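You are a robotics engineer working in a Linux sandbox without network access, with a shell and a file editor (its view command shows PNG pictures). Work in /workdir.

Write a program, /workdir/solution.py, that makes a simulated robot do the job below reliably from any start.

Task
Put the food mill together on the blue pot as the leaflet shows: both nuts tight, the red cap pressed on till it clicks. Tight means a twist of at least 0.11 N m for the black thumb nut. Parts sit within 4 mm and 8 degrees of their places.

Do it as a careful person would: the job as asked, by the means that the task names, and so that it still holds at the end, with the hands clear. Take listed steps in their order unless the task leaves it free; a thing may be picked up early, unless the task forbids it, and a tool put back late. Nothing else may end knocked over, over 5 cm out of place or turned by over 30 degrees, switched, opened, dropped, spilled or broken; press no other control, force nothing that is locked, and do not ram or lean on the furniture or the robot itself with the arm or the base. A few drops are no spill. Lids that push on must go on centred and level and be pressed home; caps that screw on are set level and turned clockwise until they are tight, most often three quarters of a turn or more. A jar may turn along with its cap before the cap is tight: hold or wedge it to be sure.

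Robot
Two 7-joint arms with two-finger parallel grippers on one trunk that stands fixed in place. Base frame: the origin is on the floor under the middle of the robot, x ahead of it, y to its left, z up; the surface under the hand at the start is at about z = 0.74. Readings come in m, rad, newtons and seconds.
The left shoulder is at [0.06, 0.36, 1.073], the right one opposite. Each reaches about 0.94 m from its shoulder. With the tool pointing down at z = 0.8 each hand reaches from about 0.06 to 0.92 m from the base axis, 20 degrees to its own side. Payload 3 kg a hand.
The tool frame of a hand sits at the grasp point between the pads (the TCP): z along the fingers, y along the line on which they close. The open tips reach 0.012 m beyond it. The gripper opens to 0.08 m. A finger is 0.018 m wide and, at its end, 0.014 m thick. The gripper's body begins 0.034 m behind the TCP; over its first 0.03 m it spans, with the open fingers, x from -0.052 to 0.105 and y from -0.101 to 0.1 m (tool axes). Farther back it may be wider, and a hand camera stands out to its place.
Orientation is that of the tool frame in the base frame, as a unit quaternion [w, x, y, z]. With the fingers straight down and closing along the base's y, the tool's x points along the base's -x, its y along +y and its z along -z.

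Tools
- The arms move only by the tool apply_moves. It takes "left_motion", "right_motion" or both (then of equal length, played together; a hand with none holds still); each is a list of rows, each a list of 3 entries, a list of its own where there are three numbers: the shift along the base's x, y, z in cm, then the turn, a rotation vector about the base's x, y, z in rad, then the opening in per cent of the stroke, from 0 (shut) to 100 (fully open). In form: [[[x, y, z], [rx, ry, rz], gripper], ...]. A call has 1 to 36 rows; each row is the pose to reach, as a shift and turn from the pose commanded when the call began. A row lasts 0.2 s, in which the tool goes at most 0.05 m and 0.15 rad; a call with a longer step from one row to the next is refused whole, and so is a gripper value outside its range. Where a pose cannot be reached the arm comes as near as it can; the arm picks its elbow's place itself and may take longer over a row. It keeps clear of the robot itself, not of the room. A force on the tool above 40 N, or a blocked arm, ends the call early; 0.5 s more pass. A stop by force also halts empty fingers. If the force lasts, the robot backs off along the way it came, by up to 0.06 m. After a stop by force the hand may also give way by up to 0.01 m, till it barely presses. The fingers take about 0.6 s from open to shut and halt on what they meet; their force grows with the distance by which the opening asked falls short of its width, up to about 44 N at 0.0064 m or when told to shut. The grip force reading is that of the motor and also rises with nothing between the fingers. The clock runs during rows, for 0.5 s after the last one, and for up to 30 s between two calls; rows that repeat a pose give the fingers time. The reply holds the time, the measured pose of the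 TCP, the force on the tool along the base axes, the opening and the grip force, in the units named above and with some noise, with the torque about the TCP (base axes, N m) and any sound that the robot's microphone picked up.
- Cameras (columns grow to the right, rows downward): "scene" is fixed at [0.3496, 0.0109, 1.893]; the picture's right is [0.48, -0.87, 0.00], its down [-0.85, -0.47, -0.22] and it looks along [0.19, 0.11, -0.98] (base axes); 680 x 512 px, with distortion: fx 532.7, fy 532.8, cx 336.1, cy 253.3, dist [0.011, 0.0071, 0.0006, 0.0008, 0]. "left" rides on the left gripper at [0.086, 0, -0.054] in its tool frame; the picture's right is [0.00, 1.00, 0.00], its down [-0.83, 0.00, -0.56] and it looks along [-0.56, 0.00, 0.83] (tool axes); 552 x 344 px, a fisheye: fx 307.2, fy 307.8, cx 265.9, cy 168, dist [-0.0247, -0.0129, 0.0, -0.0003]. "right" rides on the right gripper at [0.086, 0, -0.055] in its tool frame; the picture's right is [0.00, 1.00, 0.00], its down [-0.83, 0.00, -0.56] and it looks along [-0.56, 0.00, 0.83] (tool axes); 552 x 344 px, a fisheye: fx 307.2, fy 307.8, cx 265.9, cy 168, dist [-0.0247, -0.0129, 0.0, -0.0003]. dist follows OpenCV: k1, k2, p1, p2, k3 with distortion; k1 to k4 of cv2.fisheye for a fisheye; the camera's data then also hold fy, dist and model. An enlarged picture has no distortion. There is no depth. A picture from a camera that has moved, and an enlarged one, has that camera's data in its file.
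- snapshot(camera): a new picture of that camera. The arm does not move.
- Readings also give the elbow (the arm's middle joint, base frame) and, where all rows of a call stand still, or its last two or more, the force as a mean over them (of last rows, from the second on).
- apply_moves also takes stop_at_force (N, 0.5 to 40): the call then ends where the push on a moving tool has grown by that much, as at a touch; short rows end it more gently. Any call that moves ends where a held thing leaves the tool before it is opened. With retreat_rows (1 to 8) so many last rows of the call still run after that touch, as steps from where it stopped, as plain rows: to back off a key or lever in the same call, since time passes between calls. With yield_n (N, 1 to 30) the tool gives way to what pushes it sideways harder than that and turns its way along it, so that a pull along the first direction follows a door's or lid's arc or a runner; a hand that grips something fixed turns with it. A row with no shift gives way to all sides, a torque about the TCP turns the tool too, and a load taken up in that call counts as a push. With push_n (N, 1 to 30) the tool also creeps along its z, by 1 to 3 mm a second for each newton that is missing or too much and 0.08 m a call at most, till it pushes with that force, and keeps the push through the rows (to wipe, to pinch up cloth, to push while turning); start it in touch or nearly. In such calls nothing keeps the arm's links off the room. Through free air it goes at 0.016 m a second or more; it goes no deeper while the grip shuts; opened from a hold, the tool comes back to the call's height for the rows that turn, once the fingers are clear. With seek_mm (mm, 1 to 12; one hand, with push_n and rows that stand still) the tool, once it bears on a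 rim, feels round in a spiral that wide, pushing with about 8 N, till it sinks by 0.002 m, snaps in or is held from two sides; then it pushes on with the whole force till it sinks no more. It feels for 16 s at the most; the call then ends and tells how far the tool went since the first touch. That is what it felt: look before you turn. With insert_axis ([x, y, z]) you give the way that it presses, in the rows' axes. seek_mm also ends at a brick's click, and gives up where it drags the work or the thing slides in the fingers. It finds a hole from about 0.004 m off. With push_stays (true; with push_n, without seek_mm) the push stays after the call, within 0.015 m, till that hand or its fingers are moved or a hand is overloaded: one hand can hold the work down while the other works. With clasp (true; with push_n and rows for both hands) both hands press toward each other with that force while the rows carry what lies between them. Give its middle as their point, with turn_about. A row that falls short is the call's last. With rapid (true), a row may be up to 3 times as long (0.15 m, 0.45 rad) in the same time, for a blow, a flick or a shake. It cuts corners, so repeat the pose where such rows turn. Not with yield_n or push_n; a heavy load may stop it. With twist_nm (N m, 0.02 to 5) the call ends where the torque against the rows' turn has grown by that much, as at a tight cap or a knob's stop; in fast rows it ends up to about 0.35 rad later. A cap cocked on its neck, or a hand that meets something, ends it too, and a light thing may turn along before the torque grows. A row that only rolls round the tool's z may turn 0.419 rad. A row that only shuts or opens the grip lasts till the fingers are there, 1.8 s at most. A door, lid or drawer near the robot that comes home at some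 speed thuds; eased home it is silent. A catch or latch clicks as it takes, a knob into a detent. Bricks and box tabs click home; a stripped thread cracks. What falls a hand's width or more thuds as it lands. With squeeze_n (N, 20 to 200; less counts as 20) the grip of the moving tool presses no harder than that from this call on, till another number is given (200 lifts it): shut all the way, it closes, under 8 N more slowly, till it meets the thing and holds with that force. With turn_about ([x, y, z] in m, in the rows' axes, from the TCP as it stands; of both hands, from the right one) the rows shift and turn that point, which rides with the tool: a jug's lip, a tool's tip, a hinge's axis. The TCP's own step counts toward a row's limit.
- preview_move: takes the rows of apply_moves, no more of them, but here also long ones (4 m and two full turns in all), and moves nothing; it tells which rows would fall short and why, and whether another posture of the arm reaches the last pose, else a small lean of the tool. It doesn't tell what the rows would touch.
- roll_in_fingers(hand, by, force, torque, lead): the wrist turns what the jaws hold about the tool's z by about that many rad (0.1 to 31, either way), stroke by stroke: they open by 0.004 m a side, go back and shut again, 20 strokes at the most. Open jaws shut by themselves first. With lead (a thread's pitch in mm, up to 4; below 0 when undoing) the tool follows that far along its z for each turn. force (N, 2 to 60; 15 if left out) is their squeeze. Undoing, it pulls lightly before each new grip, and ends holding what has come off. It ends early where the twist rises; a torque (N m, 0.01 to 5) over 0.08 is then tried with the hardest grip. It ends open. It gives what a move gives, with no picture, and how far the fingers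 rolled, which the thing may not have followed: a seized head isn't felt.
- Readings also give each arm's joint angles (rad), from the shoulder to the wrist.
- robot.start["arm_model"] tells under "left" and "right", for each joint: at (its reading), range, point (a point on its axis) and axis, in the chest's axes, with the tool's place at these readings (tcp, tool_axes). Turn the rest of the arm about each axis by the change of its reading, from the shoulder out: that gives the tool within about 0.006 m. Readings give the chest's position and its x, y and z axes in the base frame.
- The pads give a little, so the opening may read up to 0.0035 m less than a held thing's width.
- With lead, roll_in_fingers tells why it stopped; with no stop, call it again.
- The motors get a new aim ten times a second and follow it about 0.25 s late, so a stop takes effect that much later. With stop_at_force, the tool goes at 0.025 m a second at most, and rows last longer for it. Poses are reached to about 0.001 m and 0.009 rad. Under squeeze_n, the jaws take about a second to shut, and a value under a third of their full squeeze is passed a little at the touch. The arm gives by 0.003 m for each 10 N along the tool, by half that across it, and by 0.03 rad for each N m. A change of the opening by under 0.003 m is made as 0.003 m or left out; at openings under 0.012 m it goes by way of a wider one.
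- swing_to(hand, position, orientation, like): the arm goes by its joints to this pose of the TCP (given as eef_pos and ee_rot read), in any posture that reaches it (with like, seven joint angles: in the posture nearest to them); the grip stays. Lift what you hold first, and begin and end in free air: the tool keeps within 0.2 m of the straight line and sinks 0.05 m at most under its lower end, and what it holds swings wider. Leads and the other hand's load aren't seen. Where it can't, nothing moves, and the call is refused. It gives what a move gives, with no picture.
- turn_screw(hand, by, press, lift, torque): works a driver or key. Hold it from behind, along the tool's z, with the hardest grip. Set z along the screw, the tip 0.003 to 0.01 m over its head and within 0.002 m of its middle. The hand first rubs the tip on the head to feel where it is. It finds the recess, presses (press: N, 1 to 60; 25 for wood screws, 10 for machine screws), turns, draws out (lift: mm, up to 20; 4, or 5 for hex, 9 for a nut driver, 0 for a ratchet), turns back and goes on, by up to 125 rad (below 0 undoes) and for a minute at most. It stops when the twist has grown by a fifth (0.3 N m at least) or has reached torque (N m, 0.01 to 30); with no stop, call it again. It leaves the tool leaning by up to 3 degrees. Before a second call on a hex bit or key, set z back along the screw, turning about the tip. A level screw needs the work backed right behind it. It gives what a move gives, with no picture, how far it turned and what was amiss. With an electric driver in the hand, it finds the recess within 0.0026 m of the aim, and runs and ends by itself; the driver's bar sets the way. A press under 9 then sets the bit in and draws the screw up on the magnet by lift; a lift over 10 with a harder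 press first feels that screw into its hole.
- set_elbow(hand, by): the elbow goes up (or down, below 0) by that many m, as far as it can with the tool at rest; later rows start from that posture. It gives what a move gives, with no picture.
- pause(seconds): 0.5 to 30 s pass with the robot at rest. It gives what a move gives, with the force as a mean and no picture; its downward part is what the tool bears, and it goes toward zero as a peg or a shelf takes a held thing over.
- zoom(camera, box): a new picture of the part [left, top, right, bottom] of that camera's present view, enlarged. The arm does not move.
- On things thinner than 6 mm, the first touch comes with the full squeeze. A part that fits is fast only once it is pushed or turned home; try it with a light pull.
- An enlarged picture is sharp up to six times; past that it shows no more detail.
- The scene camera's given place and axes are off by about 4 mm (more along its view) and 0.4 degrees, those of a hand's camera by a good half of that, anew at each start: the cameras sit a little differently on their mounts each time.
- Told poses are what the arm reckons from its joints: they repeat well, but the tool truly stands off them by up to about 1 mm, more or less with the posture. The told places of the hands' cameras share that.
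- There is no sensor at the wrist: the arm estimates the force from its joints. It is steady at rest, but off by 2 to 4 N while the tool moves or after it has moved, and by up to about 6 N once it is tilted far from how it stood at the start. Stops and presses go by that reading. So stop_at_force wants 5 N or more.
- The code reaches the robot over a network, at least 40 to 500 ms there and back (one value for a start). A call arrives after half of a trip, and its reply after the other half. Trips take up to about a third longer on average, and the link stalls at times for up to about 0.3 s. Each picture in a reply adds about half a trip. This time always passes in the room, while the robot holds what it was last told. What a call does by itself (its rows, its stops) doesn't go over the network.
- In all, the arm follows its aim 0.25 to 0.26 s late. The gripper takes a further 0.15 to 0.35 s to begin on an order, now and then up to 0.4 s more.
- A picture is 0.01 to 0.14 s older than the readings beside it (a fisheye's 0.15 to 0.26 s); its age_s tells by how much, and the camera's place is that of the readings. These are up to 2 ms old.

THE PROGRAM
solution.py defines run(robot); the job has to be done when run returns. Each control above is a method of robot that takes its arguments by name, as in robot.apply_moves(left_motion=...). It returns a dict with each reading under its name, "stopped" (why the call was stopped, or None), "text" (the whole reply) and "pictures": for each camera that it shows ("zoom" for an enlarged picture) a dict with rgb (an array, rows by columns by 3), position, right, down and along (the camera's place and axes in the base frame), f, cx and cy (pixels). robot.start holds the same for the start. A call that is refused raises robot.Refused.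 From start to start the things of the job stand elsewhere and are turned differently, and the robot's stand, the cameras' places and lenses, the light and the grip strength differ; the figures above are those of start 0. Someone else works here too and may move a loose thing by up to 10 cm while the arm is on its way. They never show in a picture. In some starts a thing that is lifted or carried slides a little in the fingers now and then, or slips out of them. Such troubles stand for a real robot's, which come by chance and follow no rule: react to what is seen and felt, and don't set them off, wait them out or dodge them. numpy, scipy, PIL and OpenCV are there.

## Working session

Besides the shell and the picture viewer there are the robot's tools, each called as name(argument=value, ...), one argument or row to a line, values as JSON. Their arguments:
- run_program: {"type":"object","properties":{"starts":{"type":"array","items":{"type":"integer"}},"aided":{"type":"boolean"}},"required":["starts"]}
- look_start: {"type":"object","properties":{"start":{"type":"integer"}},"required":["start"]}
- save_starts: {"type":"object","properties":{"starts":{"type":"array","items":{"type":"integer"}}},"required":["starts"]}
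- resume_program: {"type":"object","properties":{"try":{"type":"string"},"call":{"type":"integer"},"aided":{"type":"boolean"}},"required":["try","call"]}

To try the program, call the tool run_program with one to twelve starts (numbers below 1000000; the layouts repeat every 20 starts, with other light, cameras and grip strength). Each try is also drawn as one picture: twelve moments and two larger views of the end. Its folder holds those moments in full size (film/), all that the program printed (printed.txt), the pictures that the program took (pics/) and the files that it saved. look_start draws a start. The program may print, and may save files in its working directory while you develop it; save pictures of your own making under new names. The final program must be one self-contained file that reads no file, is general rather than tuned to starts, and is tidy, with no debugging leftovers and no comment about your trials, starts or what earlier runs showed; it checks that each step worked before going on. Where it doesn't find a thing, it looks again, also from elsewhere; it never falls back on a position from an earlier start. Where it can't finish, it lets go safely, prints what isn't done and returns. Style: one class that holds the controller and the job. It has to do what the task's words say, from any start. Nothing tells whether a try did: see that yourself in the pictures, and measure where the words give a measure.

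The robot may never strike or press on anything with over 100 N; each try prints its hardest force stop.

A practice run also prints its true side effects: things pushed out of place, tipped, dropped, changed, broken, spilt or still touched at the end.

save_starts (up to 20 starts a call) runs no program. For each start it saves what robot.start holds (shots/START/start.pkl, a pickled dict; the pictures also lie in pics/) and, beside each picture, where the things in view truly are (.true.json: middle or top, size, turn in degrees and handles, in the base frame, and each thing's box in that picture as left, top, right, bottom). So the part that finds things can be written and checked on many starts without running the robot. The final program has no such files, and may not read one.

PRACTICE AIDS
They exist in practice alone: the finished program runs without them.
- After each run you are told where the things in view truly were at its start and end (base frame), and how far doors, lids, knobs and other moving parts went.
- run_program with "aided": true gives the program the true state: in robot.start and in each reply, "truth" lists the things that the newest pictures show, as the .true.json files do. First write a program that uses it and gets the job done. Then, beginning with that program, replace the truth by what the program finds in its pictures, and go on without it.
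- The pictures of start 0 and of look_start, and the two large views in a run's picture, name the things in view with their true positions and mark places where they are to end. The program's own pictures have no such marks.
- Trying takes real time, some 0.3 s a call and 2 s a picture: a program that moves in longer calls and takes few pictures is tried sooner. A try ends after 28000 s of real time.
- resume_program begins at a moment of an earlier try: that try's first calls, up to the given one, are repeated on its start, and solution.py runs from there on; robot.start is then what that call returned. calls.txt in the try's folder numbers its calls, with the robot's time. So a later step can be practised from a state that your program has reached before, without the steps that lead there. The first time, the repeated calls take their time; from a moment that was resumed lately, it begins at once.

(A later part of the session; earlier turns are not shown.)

```bash
cd /workdir && cat src/30_vision.py
```

```text
# ------------------------------------------------------------------ vision
# A view holds a picture, the camera's pose (x right, y down, z along), its
# lens, and what may stand in the way: pairs of solids and their pose.

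def told_camera(picture):
    axes = np.array([picture["right"], picture["down"], picture["along"]]).T
    return pose(picture["position"], Rotation.from_matrix(axes).as_rotvec())


def make_view(picture, camera, blockers=()):
    tone = np.log(picture["rgb"].astype(np.float32) + 20)
    return SimpleNamespace(rgb=picture["rgb"], tone=tone, camera=camera, f=picture["f"],
                           centre=np.array([picture["cx"], picture["cy"]]), blockers=list(blockers), fields={})


def fisheye_pixels(lens, points):
    """Pixels of points given in a hand camera's frame."""
    off_axis = np.hypot(points[..., 0], points[..., 1]) + 1e-12
    angle = np.arctan2(off_axis, points[..., 2])
    scale = angle * np.polyval(list(lens["dist"][::-1]) + [1], angle ** 2) / off_axis
    return np.stack([lens["f"] * scale * points[..., 0] + lens["cx"],
                     lens["fy"] * scale * points[..., 1] + lens["cy"]], -1)


def edge_field(tone, faint=0.02):
    """Edge direction as a doubled angle; its size goes toward 1 on a clear edge."""
    tone = cv2.GaussianBlur(tone, (0, 0), 1.0)
    gx, gy = (cv2.Sobel(tone, cv2.CV_32F, *order, scale=0.125) for order in ((1, 0), (0, 1)))
    xx, yy, xy = (gx * gx).mean(-1), (gy * gy).mean(-1), (gx * gy).mean(-1)
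    return np.stack([xx - yy, 2 * xy], -1) / (xx + yy + faint ** 2)[..., None]


def project(edges, poses, view):
    """Pixels and normals of edge samples, for each of several poses."""
    local = (inverse(view.camera) @ poses).astype(np.float32 if len(poses) > 9 else float)
    turn, edges = local[:, :3, :3].transpose(0, 2, 1), edges.astype(local.dtype)
    points = edges[:, :3] @ turn + local[:, None, :3, 3]
    along = edges[:, 3:6] @ turn
    across = np.cross(along, points)
    walls = edges[:, 6] != 0
    if walls.any():
        radius, side = edges[walls, 6], across[:, walls]
        points[:, walls] += side * (radius / np.sqrt(np.maximum((side ** 2).sum(-1) - radius ** 2, 1e-6)))[..., None]
        across[:, walls] = np.cross(along[:, walls], points[:, walls])
    pixels = points[..., :2] / np.maximum(points[..., 2:], 1e-3) * view.f + view.centre.astype(local.dtype)
    return pixels, across[..., :2] / (np.hypot(across[..., :1], across[..., 1:2]) + 1e-12)


def visible(part, at, view):
    """Which edge samples are in the picture and not hidden."""
    eye = view.camera[:3, 3]
    points, along = carry(at, part.edges[:, :3]), part.edges[:, 3:6] @ at[:3, :3].T
    side = np.cross(along, points - eye)
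    squarely = length(side) / length(points - eye)
    points = points + side / (length(side)[:, None] + 1e-9) * part.edges[:, 6:] * 1.06
    toward = (eye - points) / length(eye - points)[:, None]
    steps = np.r_[np.arange(0.7, 12, 1.0), np.arange(12, 60, 2.0), np.arange(60, 200, 3.0)] * MM
    rays = points[:, None] + toward[:, None] * steps[:, None]
    seen = (squarely > 0.2) & (gap(part.solids, carry(inverse(at), rays)).min(1) > -0.1 * MM)
    rays = rays[:, steps < length(eye - points).max()].astype(np.float32)
    for solids, place in view.blockers:
        seen[seen] = gap(solids, carry(inverse(place), rays[seen])).min(1, initial=1.0) > -0.1 * MM
    pixels = project(part.edges, at[None], view)[0][0]
    return seen & (pixels > 3).all(1) & (pixels < np.array(view.rgb.shape[1::-1]) - 4).all(1)


def moved(poses, steps, frame):
    """Poses after small steps (shift, turn) along the axes of a frame and about its origin."""
    change = np.tile(np.eye(4), (len(steps), 1, 1))
    change[:, :3, :3] = Rotation.from_rotvec(steps[:, 3:]).as_matrix()
    change[:, :3, 3] = steps[:, :3]
    return frame @ change @ inverse(frame) @ poses


def agreement(edges, poses, view, grain):
    """Summed agreement of edge samples with the picture at a grain in metres, per pose."""
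    distance = length(poses[0, :3, 3] - view.camera[:3, 3])
    shrink = 2 ** max(0, round(2 * np.log2(grain * view.f / distance)) / 2)
    if shrink not in view.fields:
        small = cv2.resize(view.tone, None, fx=1 / shrink, fy=1 / shrink, interpolation=cv2.INTER_AREA)
        view.fields[shrink] = np.pad(edge_field(small), ((1, 1), (1, 1), (0, 0)))
    field, sums = view.fields[shrink], []
    for start in range(0, len(poses), 2000):
        pixels, normals = project(edges, poses[start:start + 2000], view)
        index = np.clip((pixels + 0.5) / shrink + 1, 0, np.array(field.shape[1::-1]) - 1).astype(np.int32)
        found = field.reshape(-1, 2)[index[..., 1] * field.shape[1] + index[..., 0]]
        nx, ny = normals[..., 0], normals[..., 1]
        match = np.maximum(found[..., 0] * (nx * nx - ny * ny) + found[..., 1] * 2 * nx * ny, 0)
        sums.append((match ** 3).sum(1))
    return np.concatenate(sums)


def search(part, start, views, spread, frame, tries):
    """The best step from a pose within a spread, by breeding from coarse to fine."""
    random = np.random.default_rng(0)
    lever = np.r_[1, 1, 1, np.full(3, length(carry(inverse(frame) @ start, part.cloud)).max())]
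    grain = np.clip((spread * lever).max() / 6, 0.2 * MM, part.radius / 18)
    steps = random.uniform(-1, 1, (tries, 6)) * spread
    steps[0] = 0
    best = steps[0]
    for generation in range(9):
        if generation % 3 == 0:
            loose = generation == 0 and spread[3:].max() > 20 * DEG
            seen = [visible(part, moved(start, best[None], frame)[0], view) | loose for view in views]
        poses = moved(start, steps, frame)
        thin = 1 + len(steps) // 5000
        score = sum(agreement(part.edges[shown][::thin], poses, view, grain) for view, shown in zip(views, seen))
        parents = steps[np.argsort(-score)[:max(12, len(steps) // (20 if generation < 2 else 10))]]
        best = parents[0]
        count = max(300, len(steps) // 2)
        jitter = random.normal(size=(count, 6)) * np.minimum(grain * 1.2 / lever, spread / 2)
        steps = np.vstack([parents, np.clip(parents[random.integers(len(parents), size=count)] + jitter, -spread, spread)])
        if generation >= 2:
            grain = max(grain * 0.72, 0.12 * MM)
    return best


def nearest_edges(view, pixels, normals, reach):
    """Along each normal, the offset of the likeliest edge and its contrast."""
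    offsets = np.arange(-reach - 1.5, reach + 1.6, 0.5)
    profile = 0
    for slide in (-2, -1, 0, 1, 2):
        spots = (pixels + slide * normals[:, ::-1] * [1, -1])[:, None] + offsets[:, None] * normals[:, None]
        spots = spots.astype(np.float32)
        profile = profile + cv2.remap(view.rgb.astype(np.float32), spots[..., 0], spots[..., 1], cv2.INTER_LINEAR,
                                      borderMode=cv2.BORDER_REPLICATE) / 5
    slope = length(profile[:, 4:] - profile[:, :-4])
    contrast = slope / length(profile[:, 4:] + profile[:, :-4] + 40) * 2
    offsets = offsets[3:-3]
    before, here, after = slope[:, :-2], slope[:, 1:-1], slope[:, 2:]
    peaks = (here >= before) & (here > after)
    merit = peaks * np.minimum(contrast[:, 1:-1], 0.15) * np.exp(-(offsets / reach) ** 2)
    row, pick = np.arange(len(pixels)), merit.argmax(1)
    bend = np.minimum((before - 2 * here + after)[row, pick], -1e-6)
    return offsets[pick] + 0.25 * (before - after)[row, pick] / bend, (peaks * contrast[:, 1:-1])[row, pick]


def fit(part, start, views, spread, frame=None, tries=1500):
    """Fit a part's pose to views; returns it with the share of its edges that were found.

    The spread bounds the shift and turn from start, along the axes of the frame
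    (by default the base's axes, at the part's middle).
    """
    spread = np.maximum(np.asarray(spread, float), 1e-7)
    frame = pose(carry(start, part.middle)) if frame is None else frame
    step = search(part, start, views, spread, frame, tries) if tries else np.zeros(6)
    probes = np.vstack([np.zeros(6), np.eye(6) * 1e-5])
    found = []
    for turn, reach in enumerate((5, 4, 3, 2.5, 2.5, 2.5)):
        poses = moved(start, step + probes, frame)
        if turn in (0, 3):
            seen = [part.edges[visible(part, poses[0], view)] for view in views]
        normal, target, found = np.diag(spread ** -2), -step / spread ** 2, []
        for view, edges in zip(views, seen):
            if len(edges) < 8:
                continue
            pixels, normals = project(edges, poses, view)
            offset, contrast = nearest_edges(view, pixels[0], normals[0], reach)
            slope = ((pixels[1:] - pixels[0]) * normals[0]).sum(-1).T / 1e-5
            weight = contrast ** 2 / (contrast ** 2 + 0.05 ** 2) / (1 + (offset / (0.3 * reach)) ** 2) ** 2 / 4
            normal = normal + slope.T @ (slope * weight[:, None])
            target = target + slope.T @ (weight * offset)
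            found.extend((np.abs(offset) < 1.3) & (contrast > 0.03))
        step = step + np.linalg.solve(normal, target)
    return moved(start, step[None], frame)[0], (np.mean(found) if len(found) >= 20 else 0.0)


def looks_like(kind, at, view):
    """Tell the small round parts apart by their colour."""
    if kind not in ("nut", "cap", "sleeve"):
        return True
    part = SHAPES[kind]
    points = carry(inverse(view.camera), carry(at, part.middle))
    middle, size = points[:2] / points[2] * view.f + view.centre, 10 * MM / points[2] * view.f
    rows, columns = np.indices(view.rgb.shape[:2])[:, ::4, ::4]
    radius, colours = np.hypot(columns - middle[0], rows - middle[1]) / size, view.rgb[::4, ::4]
    if not (radius < 0.8).any():
        return False
    own, around = (np.median(colours[zone], 0) + 1.0 for zone in (radius < 0.8, radius > 1.7))
    red, dark = own[0] * own[2] > 1.6 * own[1] ** 2, own[1] < 0.62 * around[1]
    return {"cap": red, "nut": dark and not red, "sleeve": not red and own[2] > 0.62 * around[2]}[kind]
```

```bash
cd /workdir && cat src/35_survey.py
```

```text
# --------------------------------------------------------------- table map
# Wide pictures are laid flat on planes at several heights and averaged. What
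# truly lies at a height agrees between the pictures; prints and shadows fade.

TABLE = 0.74
BOARD = 8 * MM
CELL = 2 * MM
BINS = 8
TINTS = {"nut": (-0.33, -0.33, -0.33), "cap": (1.0, -1.0, 0.0), "sleeve": (-0.5, 0.0, 1.5)}


def table_map(shots, low, high):
    """Edge directions and tints of a region; shots are pairs of a picture and its camera."""
    x, y = np.meshgrid(np.arange(low[0], high[0], CELL), np.arange(low[1], high[1], CELL))
    grid = np.stack([x, y, np.full(x.shape, TABLE)], -1)
    angles = np.arange(BINS) * 2 * np.pi / BINS
    sheets = []
    for picture, camera in shots:
        pixels = fisheye_pixels(picture, carry(inverse(camera), grid)).astype(np.float32)
        clear = (picture["rgb"].shape[1] - 2, picture["cy"] + 0.22 * picture["f"])
        valid = (pixels > 1).all(-1) & (pixels < clear).all(-1)
        valid &= length(grid[..., :2] - camera[:2, 3]) < camera[2, 3] - TABLE
        sharp = 0.4 * CELL * picture["f"] / (camera[2, 3] - TABLE)
        rgb = cv2.remap(cv2.GaussianBlur(picture["rgb"], (0, 0), sharp), pixels[..., 0], pixels[..., 1],
                        cv2.INTER_LINEAR, borderMode=cv2.BORDER_REPLICATE)
        tone = np.log(rgb.astype(np.float32) + 8)
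        edges = np.maximum(edge_field(tone) @ np.float32([np.cos(angles), np.sin(angles)]), 0) ** 3
        tints = (tone - np.log(cv2.medianBlur(rgb, 31).astype(np.float32) + 8)) @ np.float32([*TINTS.values()]).T
        layers = np.dstack([edges, np.clip(tints, 0, 1), np.ones(x.shape)]) * valid[..., None] * 255
        sheets.append((layers.astype(np.uint8), camera[:3, 3]))
    return SimpleNamespace(sheets=sheets, low=np.array(low), size=x.shape, planes={})


def plane(table, height):
    """The averaged layers at a height over the table."""
    key = round(height / (4 * MM))
    if key not in table.planes:
        total = 0
        for layers, eye in table.sheets:
            scale = 1 - key * 4 * MM / (eye[2] - TABLE)
            warp = np.c_[np.eye(2) * scale, (eye[:2] - table.low) / CELL * (1 - scale)]
            total = total + cv2.warpAffine(layers, warp, table.size[::-1]).astype(np.uint16)
        mean = total[..., :-1] * np.float32(255) / (total[..., -1:] + np.float32(150))
        table.planes[key] = np.ascontiguousarray(mean.astype(np.uint8).transpose(2, 0, 1))
    return table.planes[key]


def peaks(table, score, count):
    """Places of the highest peaks of a score map, with their cells."""
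    rows, columns = np.nonzero((score == cv2.dilate(score, np.ones((15, 15), np.uint8))) & (score > 0))
    order = np.argsort(-score[rows, columns])[:count]
    return [(table.low + CELL * np.array([columns[i], rows[i]]), (rows[i], columns[i])) for i in order]


def rest_poses(kind):
    """The ways in which a part commonly stands, relative to the table under it."""
    if kind == "leaflet":
        return [spin(turn) for turn in np.arange(-30, 31, 1.0) * DEG]
    part = SHAPES[kind]
    stances = [shift(z=z) for z in (0, BOARD)]
    if kind == "hopper":
        stances += [shift(z=60 * MM)]
    if kind == "paddle":
        stances += [shift(z=11 * MM)] + [
            pose((0, 0, z * MM), side * lean * DEG * np.array([np.cos(axis * DEG), np.sin(axis * DEG), 0]))
            for lean, axis, z in ((12, 118, 2), (19, 97, 6), (24, 107, 6)) for side in (-1, 1)]
    step = (7 if kind == "paddle" else 5) * MM / part.radius
    return [spin(turn) @ stance for turn in np.arange(0, part.period or step, step) for stance in stances]


def outline_matches(table, kind, count=6):
    """The likeliest poses of a part, each with its score; every stretch of its outline counts."""
    edges = SHAPES[kind].edges
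    edges = edges[(edges[:, 6] == 0) & (np.abs(edges[:, 5]) < 0.9) & (edges[:, 2] > 0.5 * MM)]
    edges = edges[np.linspace(0, len(edges) - 1, 72).astype(int)]
    stances = rest_poses(kind)
    rows, columns = table.size
    best, which = np.zeros(table.size, np.float32), np.zeros(table.size, int)
    for number, stance in enumerate(stances):
        points, along = carry(stance, edges[:, :3]), edges[:, 3:6] @ stance[:3, :3].T
        bins = np.round((np.arctan2(along[:, 1], along[:, 0]) / np.pi + 0.5) * BINS).astype(int) % BINS
        sums = np.full((8, rows, columns), 40, np.uint16)
        for i, (x, y) in enumerate(np.round(points[:, :2] / CELL).astype(int)):
            if abs(x) < columns and abs(y) < rows:
                source = plane(table, points[i, 2])[bins[i], max(y, 0):rows + min(y, 0), max(x, 0):columns + min(x, 0)]
                sums[i // 9, max(-y, 0):rows + min(-y, 0), max(-x, 0):columns + min(-x, 0)] += source
        product = sums.prod(0, dtype=np.float32)
        which[product > best] = number
        best = np.maximum(best, product)
    score = best ** (1 / 8) / (255 * 9)
    return [(score[cell], shift(*place, TABLE) @ stances[which[cell]]) for place, cell in peaks(table, score, count)]


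def tint_matches(table, kind, count=25):
    """The likeliest places of a small part, each with its score."""
    height = BOARD / 2 + 0.7 * SHAPES[kind].height
    layer = plane(table, height)[BINS + list(TINTS).index(kind)].astype(np.float32) / 255
    around = np.max([np.roll(cv2.blur(layer, (5, 5)), (round(11 * np.cos(turn)), round(11 * np.sin(turn))), (0, 1))
                     for turn in np.arange(12) * 30 * DEG], 0)
    score = cv2.GaussianBlur(layer, (0, 0), 2.5) - 0.6 * around
    return [(score[cell], shift(*place, TABLE + BOARD / 2)) for place, cell in peaks(table, score, count)]


def free_spots(table, places, earlier):
    """Flat, empty spots amid the things, each with the radius of its room."""
    outline = np.array([*places, *(spot for spot, _ in earlier)])
    inside = np.zeros(table.size, np.uint8)
    cv2.fillConvexPoly(inside, cv2.convexHull(((outline - table.low) / CELL).astype(np.int32)), 1)
    busy = np.maximum(plane(table, 0)[:BINS].max(0), plane(table, BOARD)[:BINS].max(0)) > 60
    room = cv2.distanceTransform((~busy).astype(np.uint8), cv2.DIST_L2, 5) * CELL * inside
    rows, columns = np.nonzero(room[::10, ::10] > 25 * MM)
    return [(table.low + CELL * 10 * np.array([column, row]), room[10 * row, 10 * column])
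            for row, column in zip(rows, columns)]
```

```bash
cd /workdir && cat src/40_arms.py
```

```text
# -------------------------------------------------------------------- arms

SIDES = {"left": 1, "right": -1}
SHOULDERS = {hand: np.array([0.06, 0.36 * side, 1.073]) for hand, side in SIDES.items()}
PARKS = {hand: shift(0.36, 0.63 * side, 1.06) @ TOOL_DOWN for hand, side in SIDES.items()}
PARK_JOINTS = [-0.73, -0.5, 0.0, 2.5, 0.0, 1.15, -0.73]
WIDE_OPEN = 0.08
ROLL_RANGE = 140 * DEG


def azimuth(hand, point):
    return np.arctan2(*(point[:2] - SHOULDERS[hand][:2])[::-1])


def easy_yaw(hand, point):
    """The tool's yaw in the middle of the wrist's range."""
    return azimuth(hand, point) - SIDES[hand] * 45 * DEG


def tool_angles(hand, tool):
    """The tool's lean, and its yaw counted the way that the wrist can turn."""
    lean, yaw = swing_and_yaw(tool @ TOOL_DOWN)
    middle = easy_yaw(hand, tool[:3, 3])
    return lean, middle + wrap(yaw - middle)


def wrist_of(hand, tool):
    flange = tool[:3, 3] - 0.207 * tool[:3, 2]
    inward = SHOULDERS[hand] - flange
    inward -= tool[:3, 2] * (inward @ tool[:3, 2])
    return flange + 0.088 * inward / length(inward)


def stretch_of(hand, tool):
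    return length(wrist_of(hand, tool) - SHOULDERS[hand])


def strain(hand, tool):
    """How awkward a pose is for an arm; infinite where the arm can't take it."""
    lean, yaw = tool_angles(hand, tool)
    roll = abs(yaw - easy_yaw(hand, tool[:3, 3])) / ROLL_RANGE
    stretch, (ahead, aside, _) = stretch_of(hand, tool), wrist_of(hand, tool)
    across_body = tool[1, 3] * SIDES[hand] < -0.3 or (aside * SIDES[hand] < 0 and ahead < 0.25)
    if not 0.2 < stretch < 0.705 or roll > 1 or length(lean) > 50 * DEG or across_body:
        return np.inf
    return roll ** 2 / 2 + (length(lean) / (35 * DEG)) ** 2 + max(0, stretch - 0.67) / 0.04


def leg(hand, start, end, step=45 * MM):
    """The poses of a straight move, one for each row."""
    (lean0, yaw0), (lean1, yaw1) = tool_angles(hand, start), tool_angles(hand, end)
    way, turn = (end - start)[:3, 3], np.hypot(yaw1 - yaw0, length(lean1 - lean0))
    count = int(np.ceil(max(length(way) / step, turn / 0.13, 1)))
    return [pose(start[:3, 3] + part * way, lean0 + part * (lean1 - lean0))
            @ spin(yaw0 + part * (yaw1 - yaw0)) @ TOOL_DOWN for part in np.arange(1, count + 1) / count]


def detour(hand, start, end):
    """A station farther out, where a straight move would fold the arm up too tightly."""
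    nearest = min(leg(hand, start, end), key=lambda tool: stretch_of(hand, tool))
    lack = min(0.25, stretch_of(hand, start), stretch_of(hand, end)) - stretch_of(hand, nearest)
    return [shift(x=2 * lack) @ nearest] if lack > 0.02 else []


def through(hand, start, stations, step=45 * MM):
    """The poses of straight moves through stations."""
    poses = [start]
    for station in stations:
        poses += leg(hand, poses[-1], station, step)
    return poses[1:]


def at_height(tool, height):
    return shift(z=height - tool[2, 3]) @ tool
```

```bash
cd /workdir && cat src/45_steps.py && sed -n 1,330p src/50_job.py
```

```text
# ------------------------------------------------------------- the leaflet

def step(base, seat, entry, grip, width, drop=0.0, guide=None):
    """One step of the leaflet, in millimetres.

    The part's foot goes to seat on its base, centred on the guide if it has one,
    and first meets it entry higher up. It is gripped at the height grip, where it
    is so wide, and is let go drop over its seat.
    """
    return SimpleNamespace(base=base, guide=guide, seat=shift(*np.array(seat) * MM), entry=entry * MM,
                           grip=grip * MM, width=width * MM, drop=drop * MM)


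STEPS = {
    "hopper": step("pot", (0, 0, 60), 20, 51.6, 4.0),
    "disc": step("hopper", (0, 0, 3), 12, 22.5, 17.3, drop=2.5),
    "paddle": step("hopper", (0, 0, 8), 13, 57, 9.2, guide="disc"),
    "sleeve": step("paddle", (0, 0, 24), 62, 27, 19.2, drop=3.5),
    "bar": step("hopper", (0, 0, 60), 25, 13.7, 21.7, guide="paddle"),
    "nut 1": step("bar", (98.1, 0, 8), 13, 15, 23.0, drop=7, guide="stud 1"),
    "nut 2": step("bar", (-98.1, 0, 8), 13, 15, 23.0, drop=7, guide="stud 2"),
    "crank": step("paddle", (0, 0, 62), 24, 15, 19.2),
    "cap": step("paddle", (0, 0, 74), 12, 15, 19.2, drop=2),
}
LOOK_GAP = 15 * MM
LOOK_ASIDE = 35 * MM
PICK_GAP = 45 * MM
FINGER_PLAY = 16 * MM
OFF_GROOVE = 2.5 * MM
FINGER_TIP = 12 * MM
NUT_TORQUE = 0.2
CAP_FORCES = (14, 22, 30)
NUDGES = [np.zeros(2)] + [np.array([np.cos(turn), np.sin(turn)]) for turn in np.array([0, 3, 1, 4, 2, 5]) * 60 * DEG]


def kind_of(name):
    return name.split()[0]


def shape_of(name):
    return SHAPES[kind_of(name)]


def spread_of(name, sideways, upward, tilt, turn):
    """How far a fit may stray, in millimetres and degrees."""
    turn = min(turn * DEG, shape_of(name).period / 2)
    return [sideways * MM, sideways * MM, upward * MM, tilt * DEG, tilt * DEG, turn]


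def ways_to_hold(name, at):
    """Tool poses in a part's frame, each with its pitch from the part's axis.

    Round parts are held beside the groove in the pads, in which they can wedge.
    """
    part, spec = shape_of(name), STEPS[name]
    if name == "hopper":
        rim = shift(0, 80 * MM, spec.grip) @ pose(turn=(-33 * DEG, 0, 0))
        return [(spin(turn) @ rim @ spin(flip) @ TOOL_DOWN, 0.0)
                for turn in np.arange(24) * 15 * DEG for flip in (0, np.pi)]
    lean = at[:3, :3].T @ swing_and_yaw(at)[0]
    level = np.arctan2(lean[1], lean[0]) - np.pi / 2
    if tilt_of(at) < 35 * DEG:
        turns, pitches = level + np.arange(24) * 15 * DEG, np.outer([0, 12, 22, 35, 50, 65], (-1, 1)).ravel()[1:]
        middle = min(spec.grip, part.height - 6 * MM)
        offset = shift(-OFF_GROOVE * (part.period < np.pi or name == "paddle"), 0, middle - spec.grip)
    else:
        turns, pitches = (level, level + np.pi), np.arange(-160, 161, 3)
        middle, offset = part.middle[2] + MM, shift(z=-4 * MM)
    return [(shift(slide * MM, 0, middle) @ spin(turn) @ TOOL_DOWN @ pitch(angle) @ offset, angle)
            for slide in ((0, -25, 25, -50, 50, -75, 75) if name == "bar" else (0,))
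            for turn in ((0, np.pi) if name in ("bar", "crank") else turns) for angle in pitches * DEG]


def handicap(name, grasp):
    """What it costs to fit a part that hangs off its middle, or hides its own seat from the camera."""
    facing = np.arctan2(grasp[1, 0], grasp[0, 0])
    if name == "paddle":
        return min(abs(wrap(facing - 150 * DEG, np.pi)) / (25 * DEG), 1.0)
    unfit = {"crank": abs(facing) < np.pi / 2, "bar": abs(grasp[0, 3]) > 10 * MM}
    return np.inf if unfit.get(name) else 0.0


def release_tilt(name, angle):
    """The tilt at which to let go of a part held at a pitch, and its cost.

    The part is to fall upright; a small one may be laid on its side on the way there.
    """
    options = [(0.0, np.inf)]
    for stance, cost in [(0, 0)] + [(side * np.pi / 2, 25) for side in (-1, 1) if kind_of(name) in TINTS]:
        tilt = np.clip(stance, -22 * DEG - angle, 38 * DEG - angle)
        if abs(tilt - stance) < 34 * DEG:
            options.append((tilt, cost + abs(tilt - stance) / (2 * DEG)))
    return min(options, key=lambda option: option[1])


# --------------------------------------------------------------------- job

class FoodMill:
    """Drives the robot through the job. A step that goes wrong raises RuntimeError and is begun again."""

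    def __init__(self, robot):
        self.robot, self.reply = robot, robot.start
        self.lenses = {hand: robot.start["pictures"][hand] for hand in SIDES}
        self.mounts = {hand: inverse(self.tool(hand)) @ told_camera(self.lenses[hand]) for hand in SIDES}
        self.calibrated = set()
        self.openings = {hand: WIDE_OPEN for hand in SIDES}
        self.at = {}
        self.seated = []
        self.free_spots = []
        self.tried = {hand: [] for hand in SIDES}
        self.load = None
        self.clicked = False

    # ------------------------------------------------------------- moving

    def tool(self, hand):
        w, x, y, z = self.reply[hand + "_ee_rot"]
        return pose(self.reply[hand + "_eef_pos"], Rotation.from_quat([x, y, z, w]).as_rotvec())

    def width(self, hand):
        return self.reply[hand + "_gripper_width"]

    def send(self, hand, steps, **options):
        """Play rows of shifts and turns; returns why they were stopped, if they were."""
        percent = float(np.clip(100 * self.openings[hand] / WIDE_OPEN, 0, 100))
        rows = [[(100 * np.asarray(way, float)).tolist(), np.asarray(turn, float).tolist(), percent]
                for way, turn in steps]
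        self.reply = self.robot.apply_moves(**{hand + "_motion": rows}, **options)
        self.clicked |= any(sound in str(self.reply.get("heard")) for sound in ("click", "snap"))
        if self.load and self.width(self.load.hand) < STEPS[self.load.name].width / 2:
            raise RuntimeError(f"the {self.load.name} slipped out of the fingers")
        return self.reply["stopped"]

    def follow(self, hand, poses, batch=22, **options):
        base = self.tool(hand)
        for first in range(0, len(poses), batch):
            part = poses[first:first + batch]
            stopped = self.send(hand, [((at - base)[:3, 3], rotvec(at @ inverse(base))) for at in part], **options)
            if stopped:
                return stopped
            base = part[-1]
        return None

    def go(self, hand, *stations, step=45 * MM, settle=2):
        """Move through stations in free air."""
        poses = through(hand, self.tool(hand), stations, step)
        stopped = self.follow(hand, poses + poses[-1:] * settle)
        if stopped or length((self.tool(hand) - stations[-1])[:3, 3]) > 8 * MM:
            raise RuntimeError(stopped or f"the {hand} arm fell short")

    def home_in(self, hand, goal):
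        """Take a pose as exactly as the arm can."""
        for _ in range(4):
            self.go(hand, goal, step=15 * MM)
            if length((self.tool(hand) - goal)[:2, 3]) < 0.25 * MM:
                break

    def feel(self, hand, goal, force=6, step=MM):
        """Move slowly toward a pose; true if the tool met something on the way."""
        way = length((goal - self.tool(hand))[:3, 3])
        poses = leg(hand, self.tool(hand), goal, max(step, way / 33))
        return bool(self.follow(hand, poses + poses[-1:], batch=36, stop_at_force=force))

    def set_opening(self, hand, opening):
        self.openings[hand] = opening
        self.send(hand, [(np.zeros(3), np.zeros(3))])

    def clearance(self, hand, tool, opening, without=None, load=None):
        """The least gap between the hand in a pose, with its load, and all that is known."""
        clouds = [carry(at, shape_of(name).cloud) for name, at in self.at.items()
                  if name != without and apart(at, tool) < 0.3 + 2 * shape_of(name).radius]
        cloud = np.vstack(clouds + [np.zeros((1, 3))])
        least = length(cloud - wrist_of(hand, tool)).min() - 70 * MM
        cloud = cloud[length(cloud - tool[:3, 3]) < 0.24]
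        least = gap(HAND_BODY + finger_solids(opening), carry(inverse(tool), cloud)).min(initial=least)
        if load:
            least = gap(shape_of(load.name).solids, carry(inverse(tool @ load.pose), cloud)).min(initial=least)
        return least

    def travel(self, hand, goal, settle=2):
        """Go to a pose over the top of everything, with the other hand out of the way."""
        if goal is not PARKS[hand]:
            self.park("right" if hand == "left" else "left")
        start = self.tool(hand)
        lowest = TABLE + (0.13 if apart(start, goal) > 0.05 else 0.05)
        for height in np.arange(max(min(start[2, 3], goal[2, 3]), lowest), 1.2, 0.02):
            rise, sink = at_height(start, max(height, start[2, 3])), at_height(goal, max(height, goal[2, 3]))
            way = detour(hand, rise, sink)
            if all(self.clearance(hand, tool, self.openings[hand] or self.width(hand), load=self.load) > 12 * MM
                   for tool in [rise] + through(hand, rise, way + [sink], 25 * MM)[:-1]):
                break
        up, down = ([high] if high[2, 3] > low[2, 3] + MM else [] for high, low in ((rise, start), (sink, goal)))
        self.go(hand, *up, *way, *down, goal, settle=settle)

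    def twisted(self, hand):
        """Whether an arm's elbow has wandered far from the top."""
        return abs(self.reply[hand + "_joint angles"][2]) > 0.7

    def park(self, hand):
        """Take an arm aside, and put its elbow back up."""
        if apart(self.tool(hand), PARKS[hand]) > 0.02:
            self.travel(hand, PARKS[hand], settle=0)
        if self.twisted(hand):
            x, y, z, w = Rotation.from_matrix(PARKS[hand][:3, :3]).as_quat().tolist()
            self.reply = self.robot.swing_to(hand=hand, position=PARKS[hand][:3, 3].tolist(),
                                             orientation=[w, x, y, z], like=PARK_JOINTS)

    # ------------------------------------------------------------- seeing

    def view(self, hand, point, radius, without=None):
        """An enlarged picture of the surroundings of a point."""
        tool, lens = self.tool(hand), self.lenses[hand]
        camera = tool @ self.mounts[hand]
        local = carry(inverse(camera), point)
        half = max(np.arctan2(radius, length(local)) * lens["f"], 46)
        middle, size = fisheye_pixels(lens, local), np.array(lens["rgb"].shape[1::-1])
        low = np.clip(middle - half, 0, size - 92)
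        box = np.r_[low, np.clip(middle + half, low + 92, size)]
        picture = self.robot.zoom(camera=hand, box=[int(side) for side in box])["pictures"]["zoom"]
        things = dict(self.at, **({self.load.name: tool @ self.load.pose} if self.load else {}))
        hidden = (without, "leaflet", "hopper" if without and kind_of(without) == "stud" else None)
        blockers = [(shape_of(name).solids, at) for name, at in things.items()
                    if name not in hidden and length(at[:2, 3] - point[:2]) < 0.2]
        return make_view(picture, camera, [(finger_solids(self.width(hand)), tool)] + blockers)

    def view_of(self, name, hand, margin):
        part = shape_of(name)
        return self.view(hand, carry(self.at[name], part.middle), max(0.85 * part.radius + margin, 25 * MM), name)

    def calibrate(self, hand):
        """Find how the camera truly sits, from the finger tips in its picture."""
        tool, opening = self.tool(hand), self.width(hand)
        views = [self.view(hand, carry(tool, (0, side * (opening / 2 + 7 * MM), 0)), 22 * MM) for side in (-1, 1)]
        for view in views:
            view.blockers = []
        seen, quality = fit(finger_shape(opening), tool, views, [7 * MM] * 3 + [0.15 * DEG] * 3,
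                            views[0].camera, tries=8000)
        if quality > 0.7:
            self.mounts[hand] = inverse(seen) @ views[0].camera
            self.calibrated.add(hand)

    def refine(self, name, views, *spread, tries=1500):
        """Fit a thing near where it is thought to be; returns the pose and the fit's quality."""
        part, start = shape_of(name), self.at[name]
        at, quality = fit(part, start, views, spread_of(name, *spread), start @ shift(*part.middle), tries)
        return at, quality * looks_like(kind_of(name), at, views[0])

    def identify(self, name, hand):
        """Fit a thing whose place is only roughly known; a small loose one may lie any way up."""
        part, start = shape_of(name), self.at[name]
        view = self.view_of(name, hand, 22 * MM)
        best = self.refine(name, [view], 4, 5, 3, 15, tries=3000)
        on_table = start[2, 3] < TABLE + 40 * MM
        if best[1] > (0.95 if on_table and kind_of(name) not in TINTS else 0.75):
            return best
        if kind_of(name) not in TINTS or not on_table:
            wider = self.refine(name, [view], 8, 8, 18, 15, tries=15000)
            return wider if wider[1] > best[1] + 0.04 else best
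        middle = np.r_[carry(start, part.middle)[:2], TABLE + BOARD / 2]
        stances = [shift(z=part.middle[2]) @ pitch(turn) for turn in (0, np.pi)]
        stances += [shift(z=11 * MM) @ spin(turn) @ pitch(np.pi / 2) for turn in np.arange(8) * 45 * DEG]
        for number, stance in enumerate(stances):
            if number == 2 and best[1] > 0.75:
                break
            centre = shift(*middle) @ stance
            at, quality = fit(part, centre @ shift(*-part.middle), [view],
                              spread_of(name, 9, 9, 8 if number < 2 else 26, 15), centre, 6000)
            if quality > best[1] + 0.04 and looks_like(kind_of(name), at, view):
                best = at, quality
        return best

    def viewpoints(self, name):
        """Hands and poses from which to look at a thing, the nearest first."""
        part = shape_of(name)
        middle = carry(self.at[name], part.middle)
        found = []
        for hand in SIDES:
            bearing = azimuth(hand, middle)
            for turn in (0, -1.1, 1.1):
                for back in (0, 0.05, 0.1):
                    tool = (shift(*middle) @ spin(bearing) @ shift(-back, 0, 0.09 + part.radius)
                            @ spin(turn) @ TOOL_DOWN)
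                    if np.isfinite(strain(hand, tool)) and self.clearance(hand, tool, WIDE_OPEN) > 12 * MM:
                        cost = length(middle - SHOULDERS[hand]) + apart(tool, self.tool(hand)) + abs(turn) / 10
                        found.append((cost + 3 * back, hand, tool))
                        break
        return [(hand, tool) for _, hand, tool in sorted(found, key=lambda entry: entry[0])]

    def inspect(self, name):
        """Look closely at a thing where it is thought to be; true if it is there."""
        for hand, tool in self.viewpoints(name)[:2]:
            self.openings[hand] = WIDE_OPEN
            self.travel(hand, tool)
            at, quality = self.identify(name, hand)
            if quality > 0.6:
                self.at[name] = levelled(at) if tilt_of(at) < 2.5 * DEG else at
                return True
        return False

    def locate(self, name):
        """Make sure of a thing's pose, searching the table if it isn't where it was."""
        if name in self.at and self.inspect(name):
            return
        last_seen = self.at.pop(name, None)
        for offset in (0.03, -0.03):
            table, false_leads = self.survey(offset), []
            while name in self.at:
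                if self.inspect(name):
                    return
                false_leads.append(self.at.pop(name))
                if len(false_leads) < 3:
                    self.note_best_match(table, name, false_leads)
        if last_seen is not None:
            self.at[name] = last_seen
        raise RuntimeError(f"the {name} is nowhere to be seen")

    def find_mill(self):
        """Look for the mill as far as it is built; its parts have moved as one."""
        name = "hopper" if "hopper" in self.seated else "pot"
        before = self.at.get(name, np.eye(4))
        self.locate(name)
        turn = wrap(yaw_of(self.at[name]) - yaw_of(before), np.pi)
        change = pose(np.r_[self.at[name][:2, 3], 0], turn * UP) @ shift(*-before[:2, 3])
        for other in {*self.seated, "stud 1", "stud 2"} & set(self.at) - {name}:
            self.at[other] = change @ self.at[other]
        if name == "hopper" and not self.sits(name):
            raise RuntimeError("the hopper has come off its seat")

    def look_around(self, hand, names, station):
        """Fit things, and the load, to views from the left, from the right and from the middle.

        station(side) gives the tool's pose before it is moved to that side.
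        """
        sightings = {name: [] for name in names}
        for side in (1, -1, 0):
            tool = station(side)
            tool = shift(*side * LOOK_ASIDE * tool[:2, 1]) @ tool
            if side and not np.isfinite(strain(hand, tool)):
                tool = shift(*(SHOULDERS[hand] - tool[:3, 3])[:2] * 0.05) @ tool
            self.travel(hand, tool)
            if self.load and side >= 0:
                self.measure_load()
            for name, views in sightings.items():
                spread = (1.5, 1, 0.5, 1) if views else (5, 2, 1, 15 if kind_of(name) == "nut" else 5)
                if kind_of(name) == "stud":
                    spread = (2, 1, 0.1, 0)
                    if not views:
                        self.at[name] = self.at["bar"] @ STEPS[name.replace("stud", "nut")].seat
                views.append(self.view_of(name, hand, 10 * MM))
                if name in ("paddle", "disc"):
                    top = carry(self.at[name], (0, 0, shape_of(name).height))
                    views.append(self.view(hand, top, 25 * MM, name))
                at, quality = self.refine(name, views, *spread)
                if quality > 0.45:
                    self.at[name] = at
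                elif kind_of(name) != "stud":
                    raise RuntimeError(f"the {name} is no longer where it was")

    def survey(self, offset=0.0):
        """Fly both cameras over the table and note where the loose things are."""
        shots = []
        for hand, lanes in (("right", (-0.32, -0.10)), ("left", (0.12, 0.34, 0.56))):
            stations = [(0.40, 22), (0.55, 22), (0.65, 3)]
            self.openings[hand] = WIDE_OPEN
            for y in lanes:
                for x, lean in stations:
                    tool = pitch(lean * DEG) @ TOOL_DOWN
                    tool[:3, 3] = (x + offset / 2, y + offset, 1.12) - (tool @ self.mounts[hand])[:3, 3]
                    self.travel(hand, tool, settle=1)
                    if hand not in self.calibrated:
                        self.calibrate(hand)
                    shots.append((hand, self.robot.snapshot(camera=hand)["pictures"][hand], self.tool(hand)))
                stations.reverse()
        table = table_map([(picture, tool @ self.mounts[hand]) for hand, picture, tool in shots],
                          (0.2, -0.62), (1.02, 0.8))
        self.at = {name: self.at[name] for name in self.seated if name in self.at}
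        for name in ("leaflet", "hopper", "pot", "bar", "crank", "disc", "cap", "nut 1", "nut 2",
                     "paddle", "sleeve", "bush"):
            if name not in self.at:
                self.note_best_match(table, name)
        self.free_spots = free_spots(table, [at[:2, 3] for name, at in self.at.items() if name != "leaflet"],
                                     self.free_spots)
        return table

    def note_best_match(self, table, name, false_leads=()):
        kind, part = kind_of(name), shape_of(name)
        matches = [] if kind in ("nut", "cap") else outline_matches(table, kind)
        matches = [match for match in matches if match[0] > {"leaflet": 0.25, "sleeve": 0.3, "bush": 0.3}.get(kind, 0)]
        for _, at in matches + (tint_matches(table, kind) if kind in TINTS else []):
            middle = carry(at, part.middle)[:2]
            taken = any(length(carry(there, shape_of(other).cloud)[:, :2] - middle).min() < 11 * MM
                        for other, there in self.at.items() if (other, kind) != ("paddle", "bush"))
            if not taken and not any(apart(at, lead) < 10 * MM for lead in false_leads):
                self.at[name] = at
                return

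    # ----------------------------------------------------------- planning

    def grasps(self, name, most_pitch):
        """Ways to take a part, as (cost, hand, tool pose in the part's frame, pitch), the best first."""
        at, part, opening = self.at[name], shape_of(name), STEPS[name].width + FINGER_PLAY
        floor = max(TABLE, carry(at, part.cloud)[:, 2].min() - MM)
        tips = np.array([(x, y, FINGER_TIP) for x in (-9 * MM, 9 * MM) for y in (-0.03, 0.03)])
        found = []
        for grasp, angle in ways_to_hold(name, at):
            grasp = grasp @ shift(z=-np.clip(floor + MM - carry(at @ grasp, tips)[:, 2].min(), 0, 3 * MM))
            tool = at @ grasp
            if abs(angle) > most_pitch or carry(tool, HAND_CORNERS)[:, 2].min() < TABLE + BOARD + 1.5 * MM:
                continue
            for hand in SIDES:
                cost = max(strain(hand, tool), strain(hand, tool @ shift(z=-PICK_GAP)))
                if np.isfinite(cost):
                    around = min(self.clearance(hand, tool @ shift(z=-back), opening, without=name)
                                 for back in (0, PICK_GAP))
                    own = gap(HAND_BODY + finger_solids(opening), carry(inverse(grasp), part.cloud)).min()
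                    cost += 3 * sum(apart(tool, tried) < 6 * MM and length(rotvec(inverse(tried) @ tool)) < 25 * DEG
                                    for tried in self.tried[hand])
                    cost += abs(grasp[0, 3]) / (15 * MM) * (name == "bar")
                    if min(around, own) > MM:
                        found.append((cost + max(0, 1 - around / (20 * MM)) * 2, hand, grasp, angle))
        return sorted(found, key=lambda entry: entry[0])

    def upright_grasp(self, name, height, opening, turn_step=30 * DEG):
```

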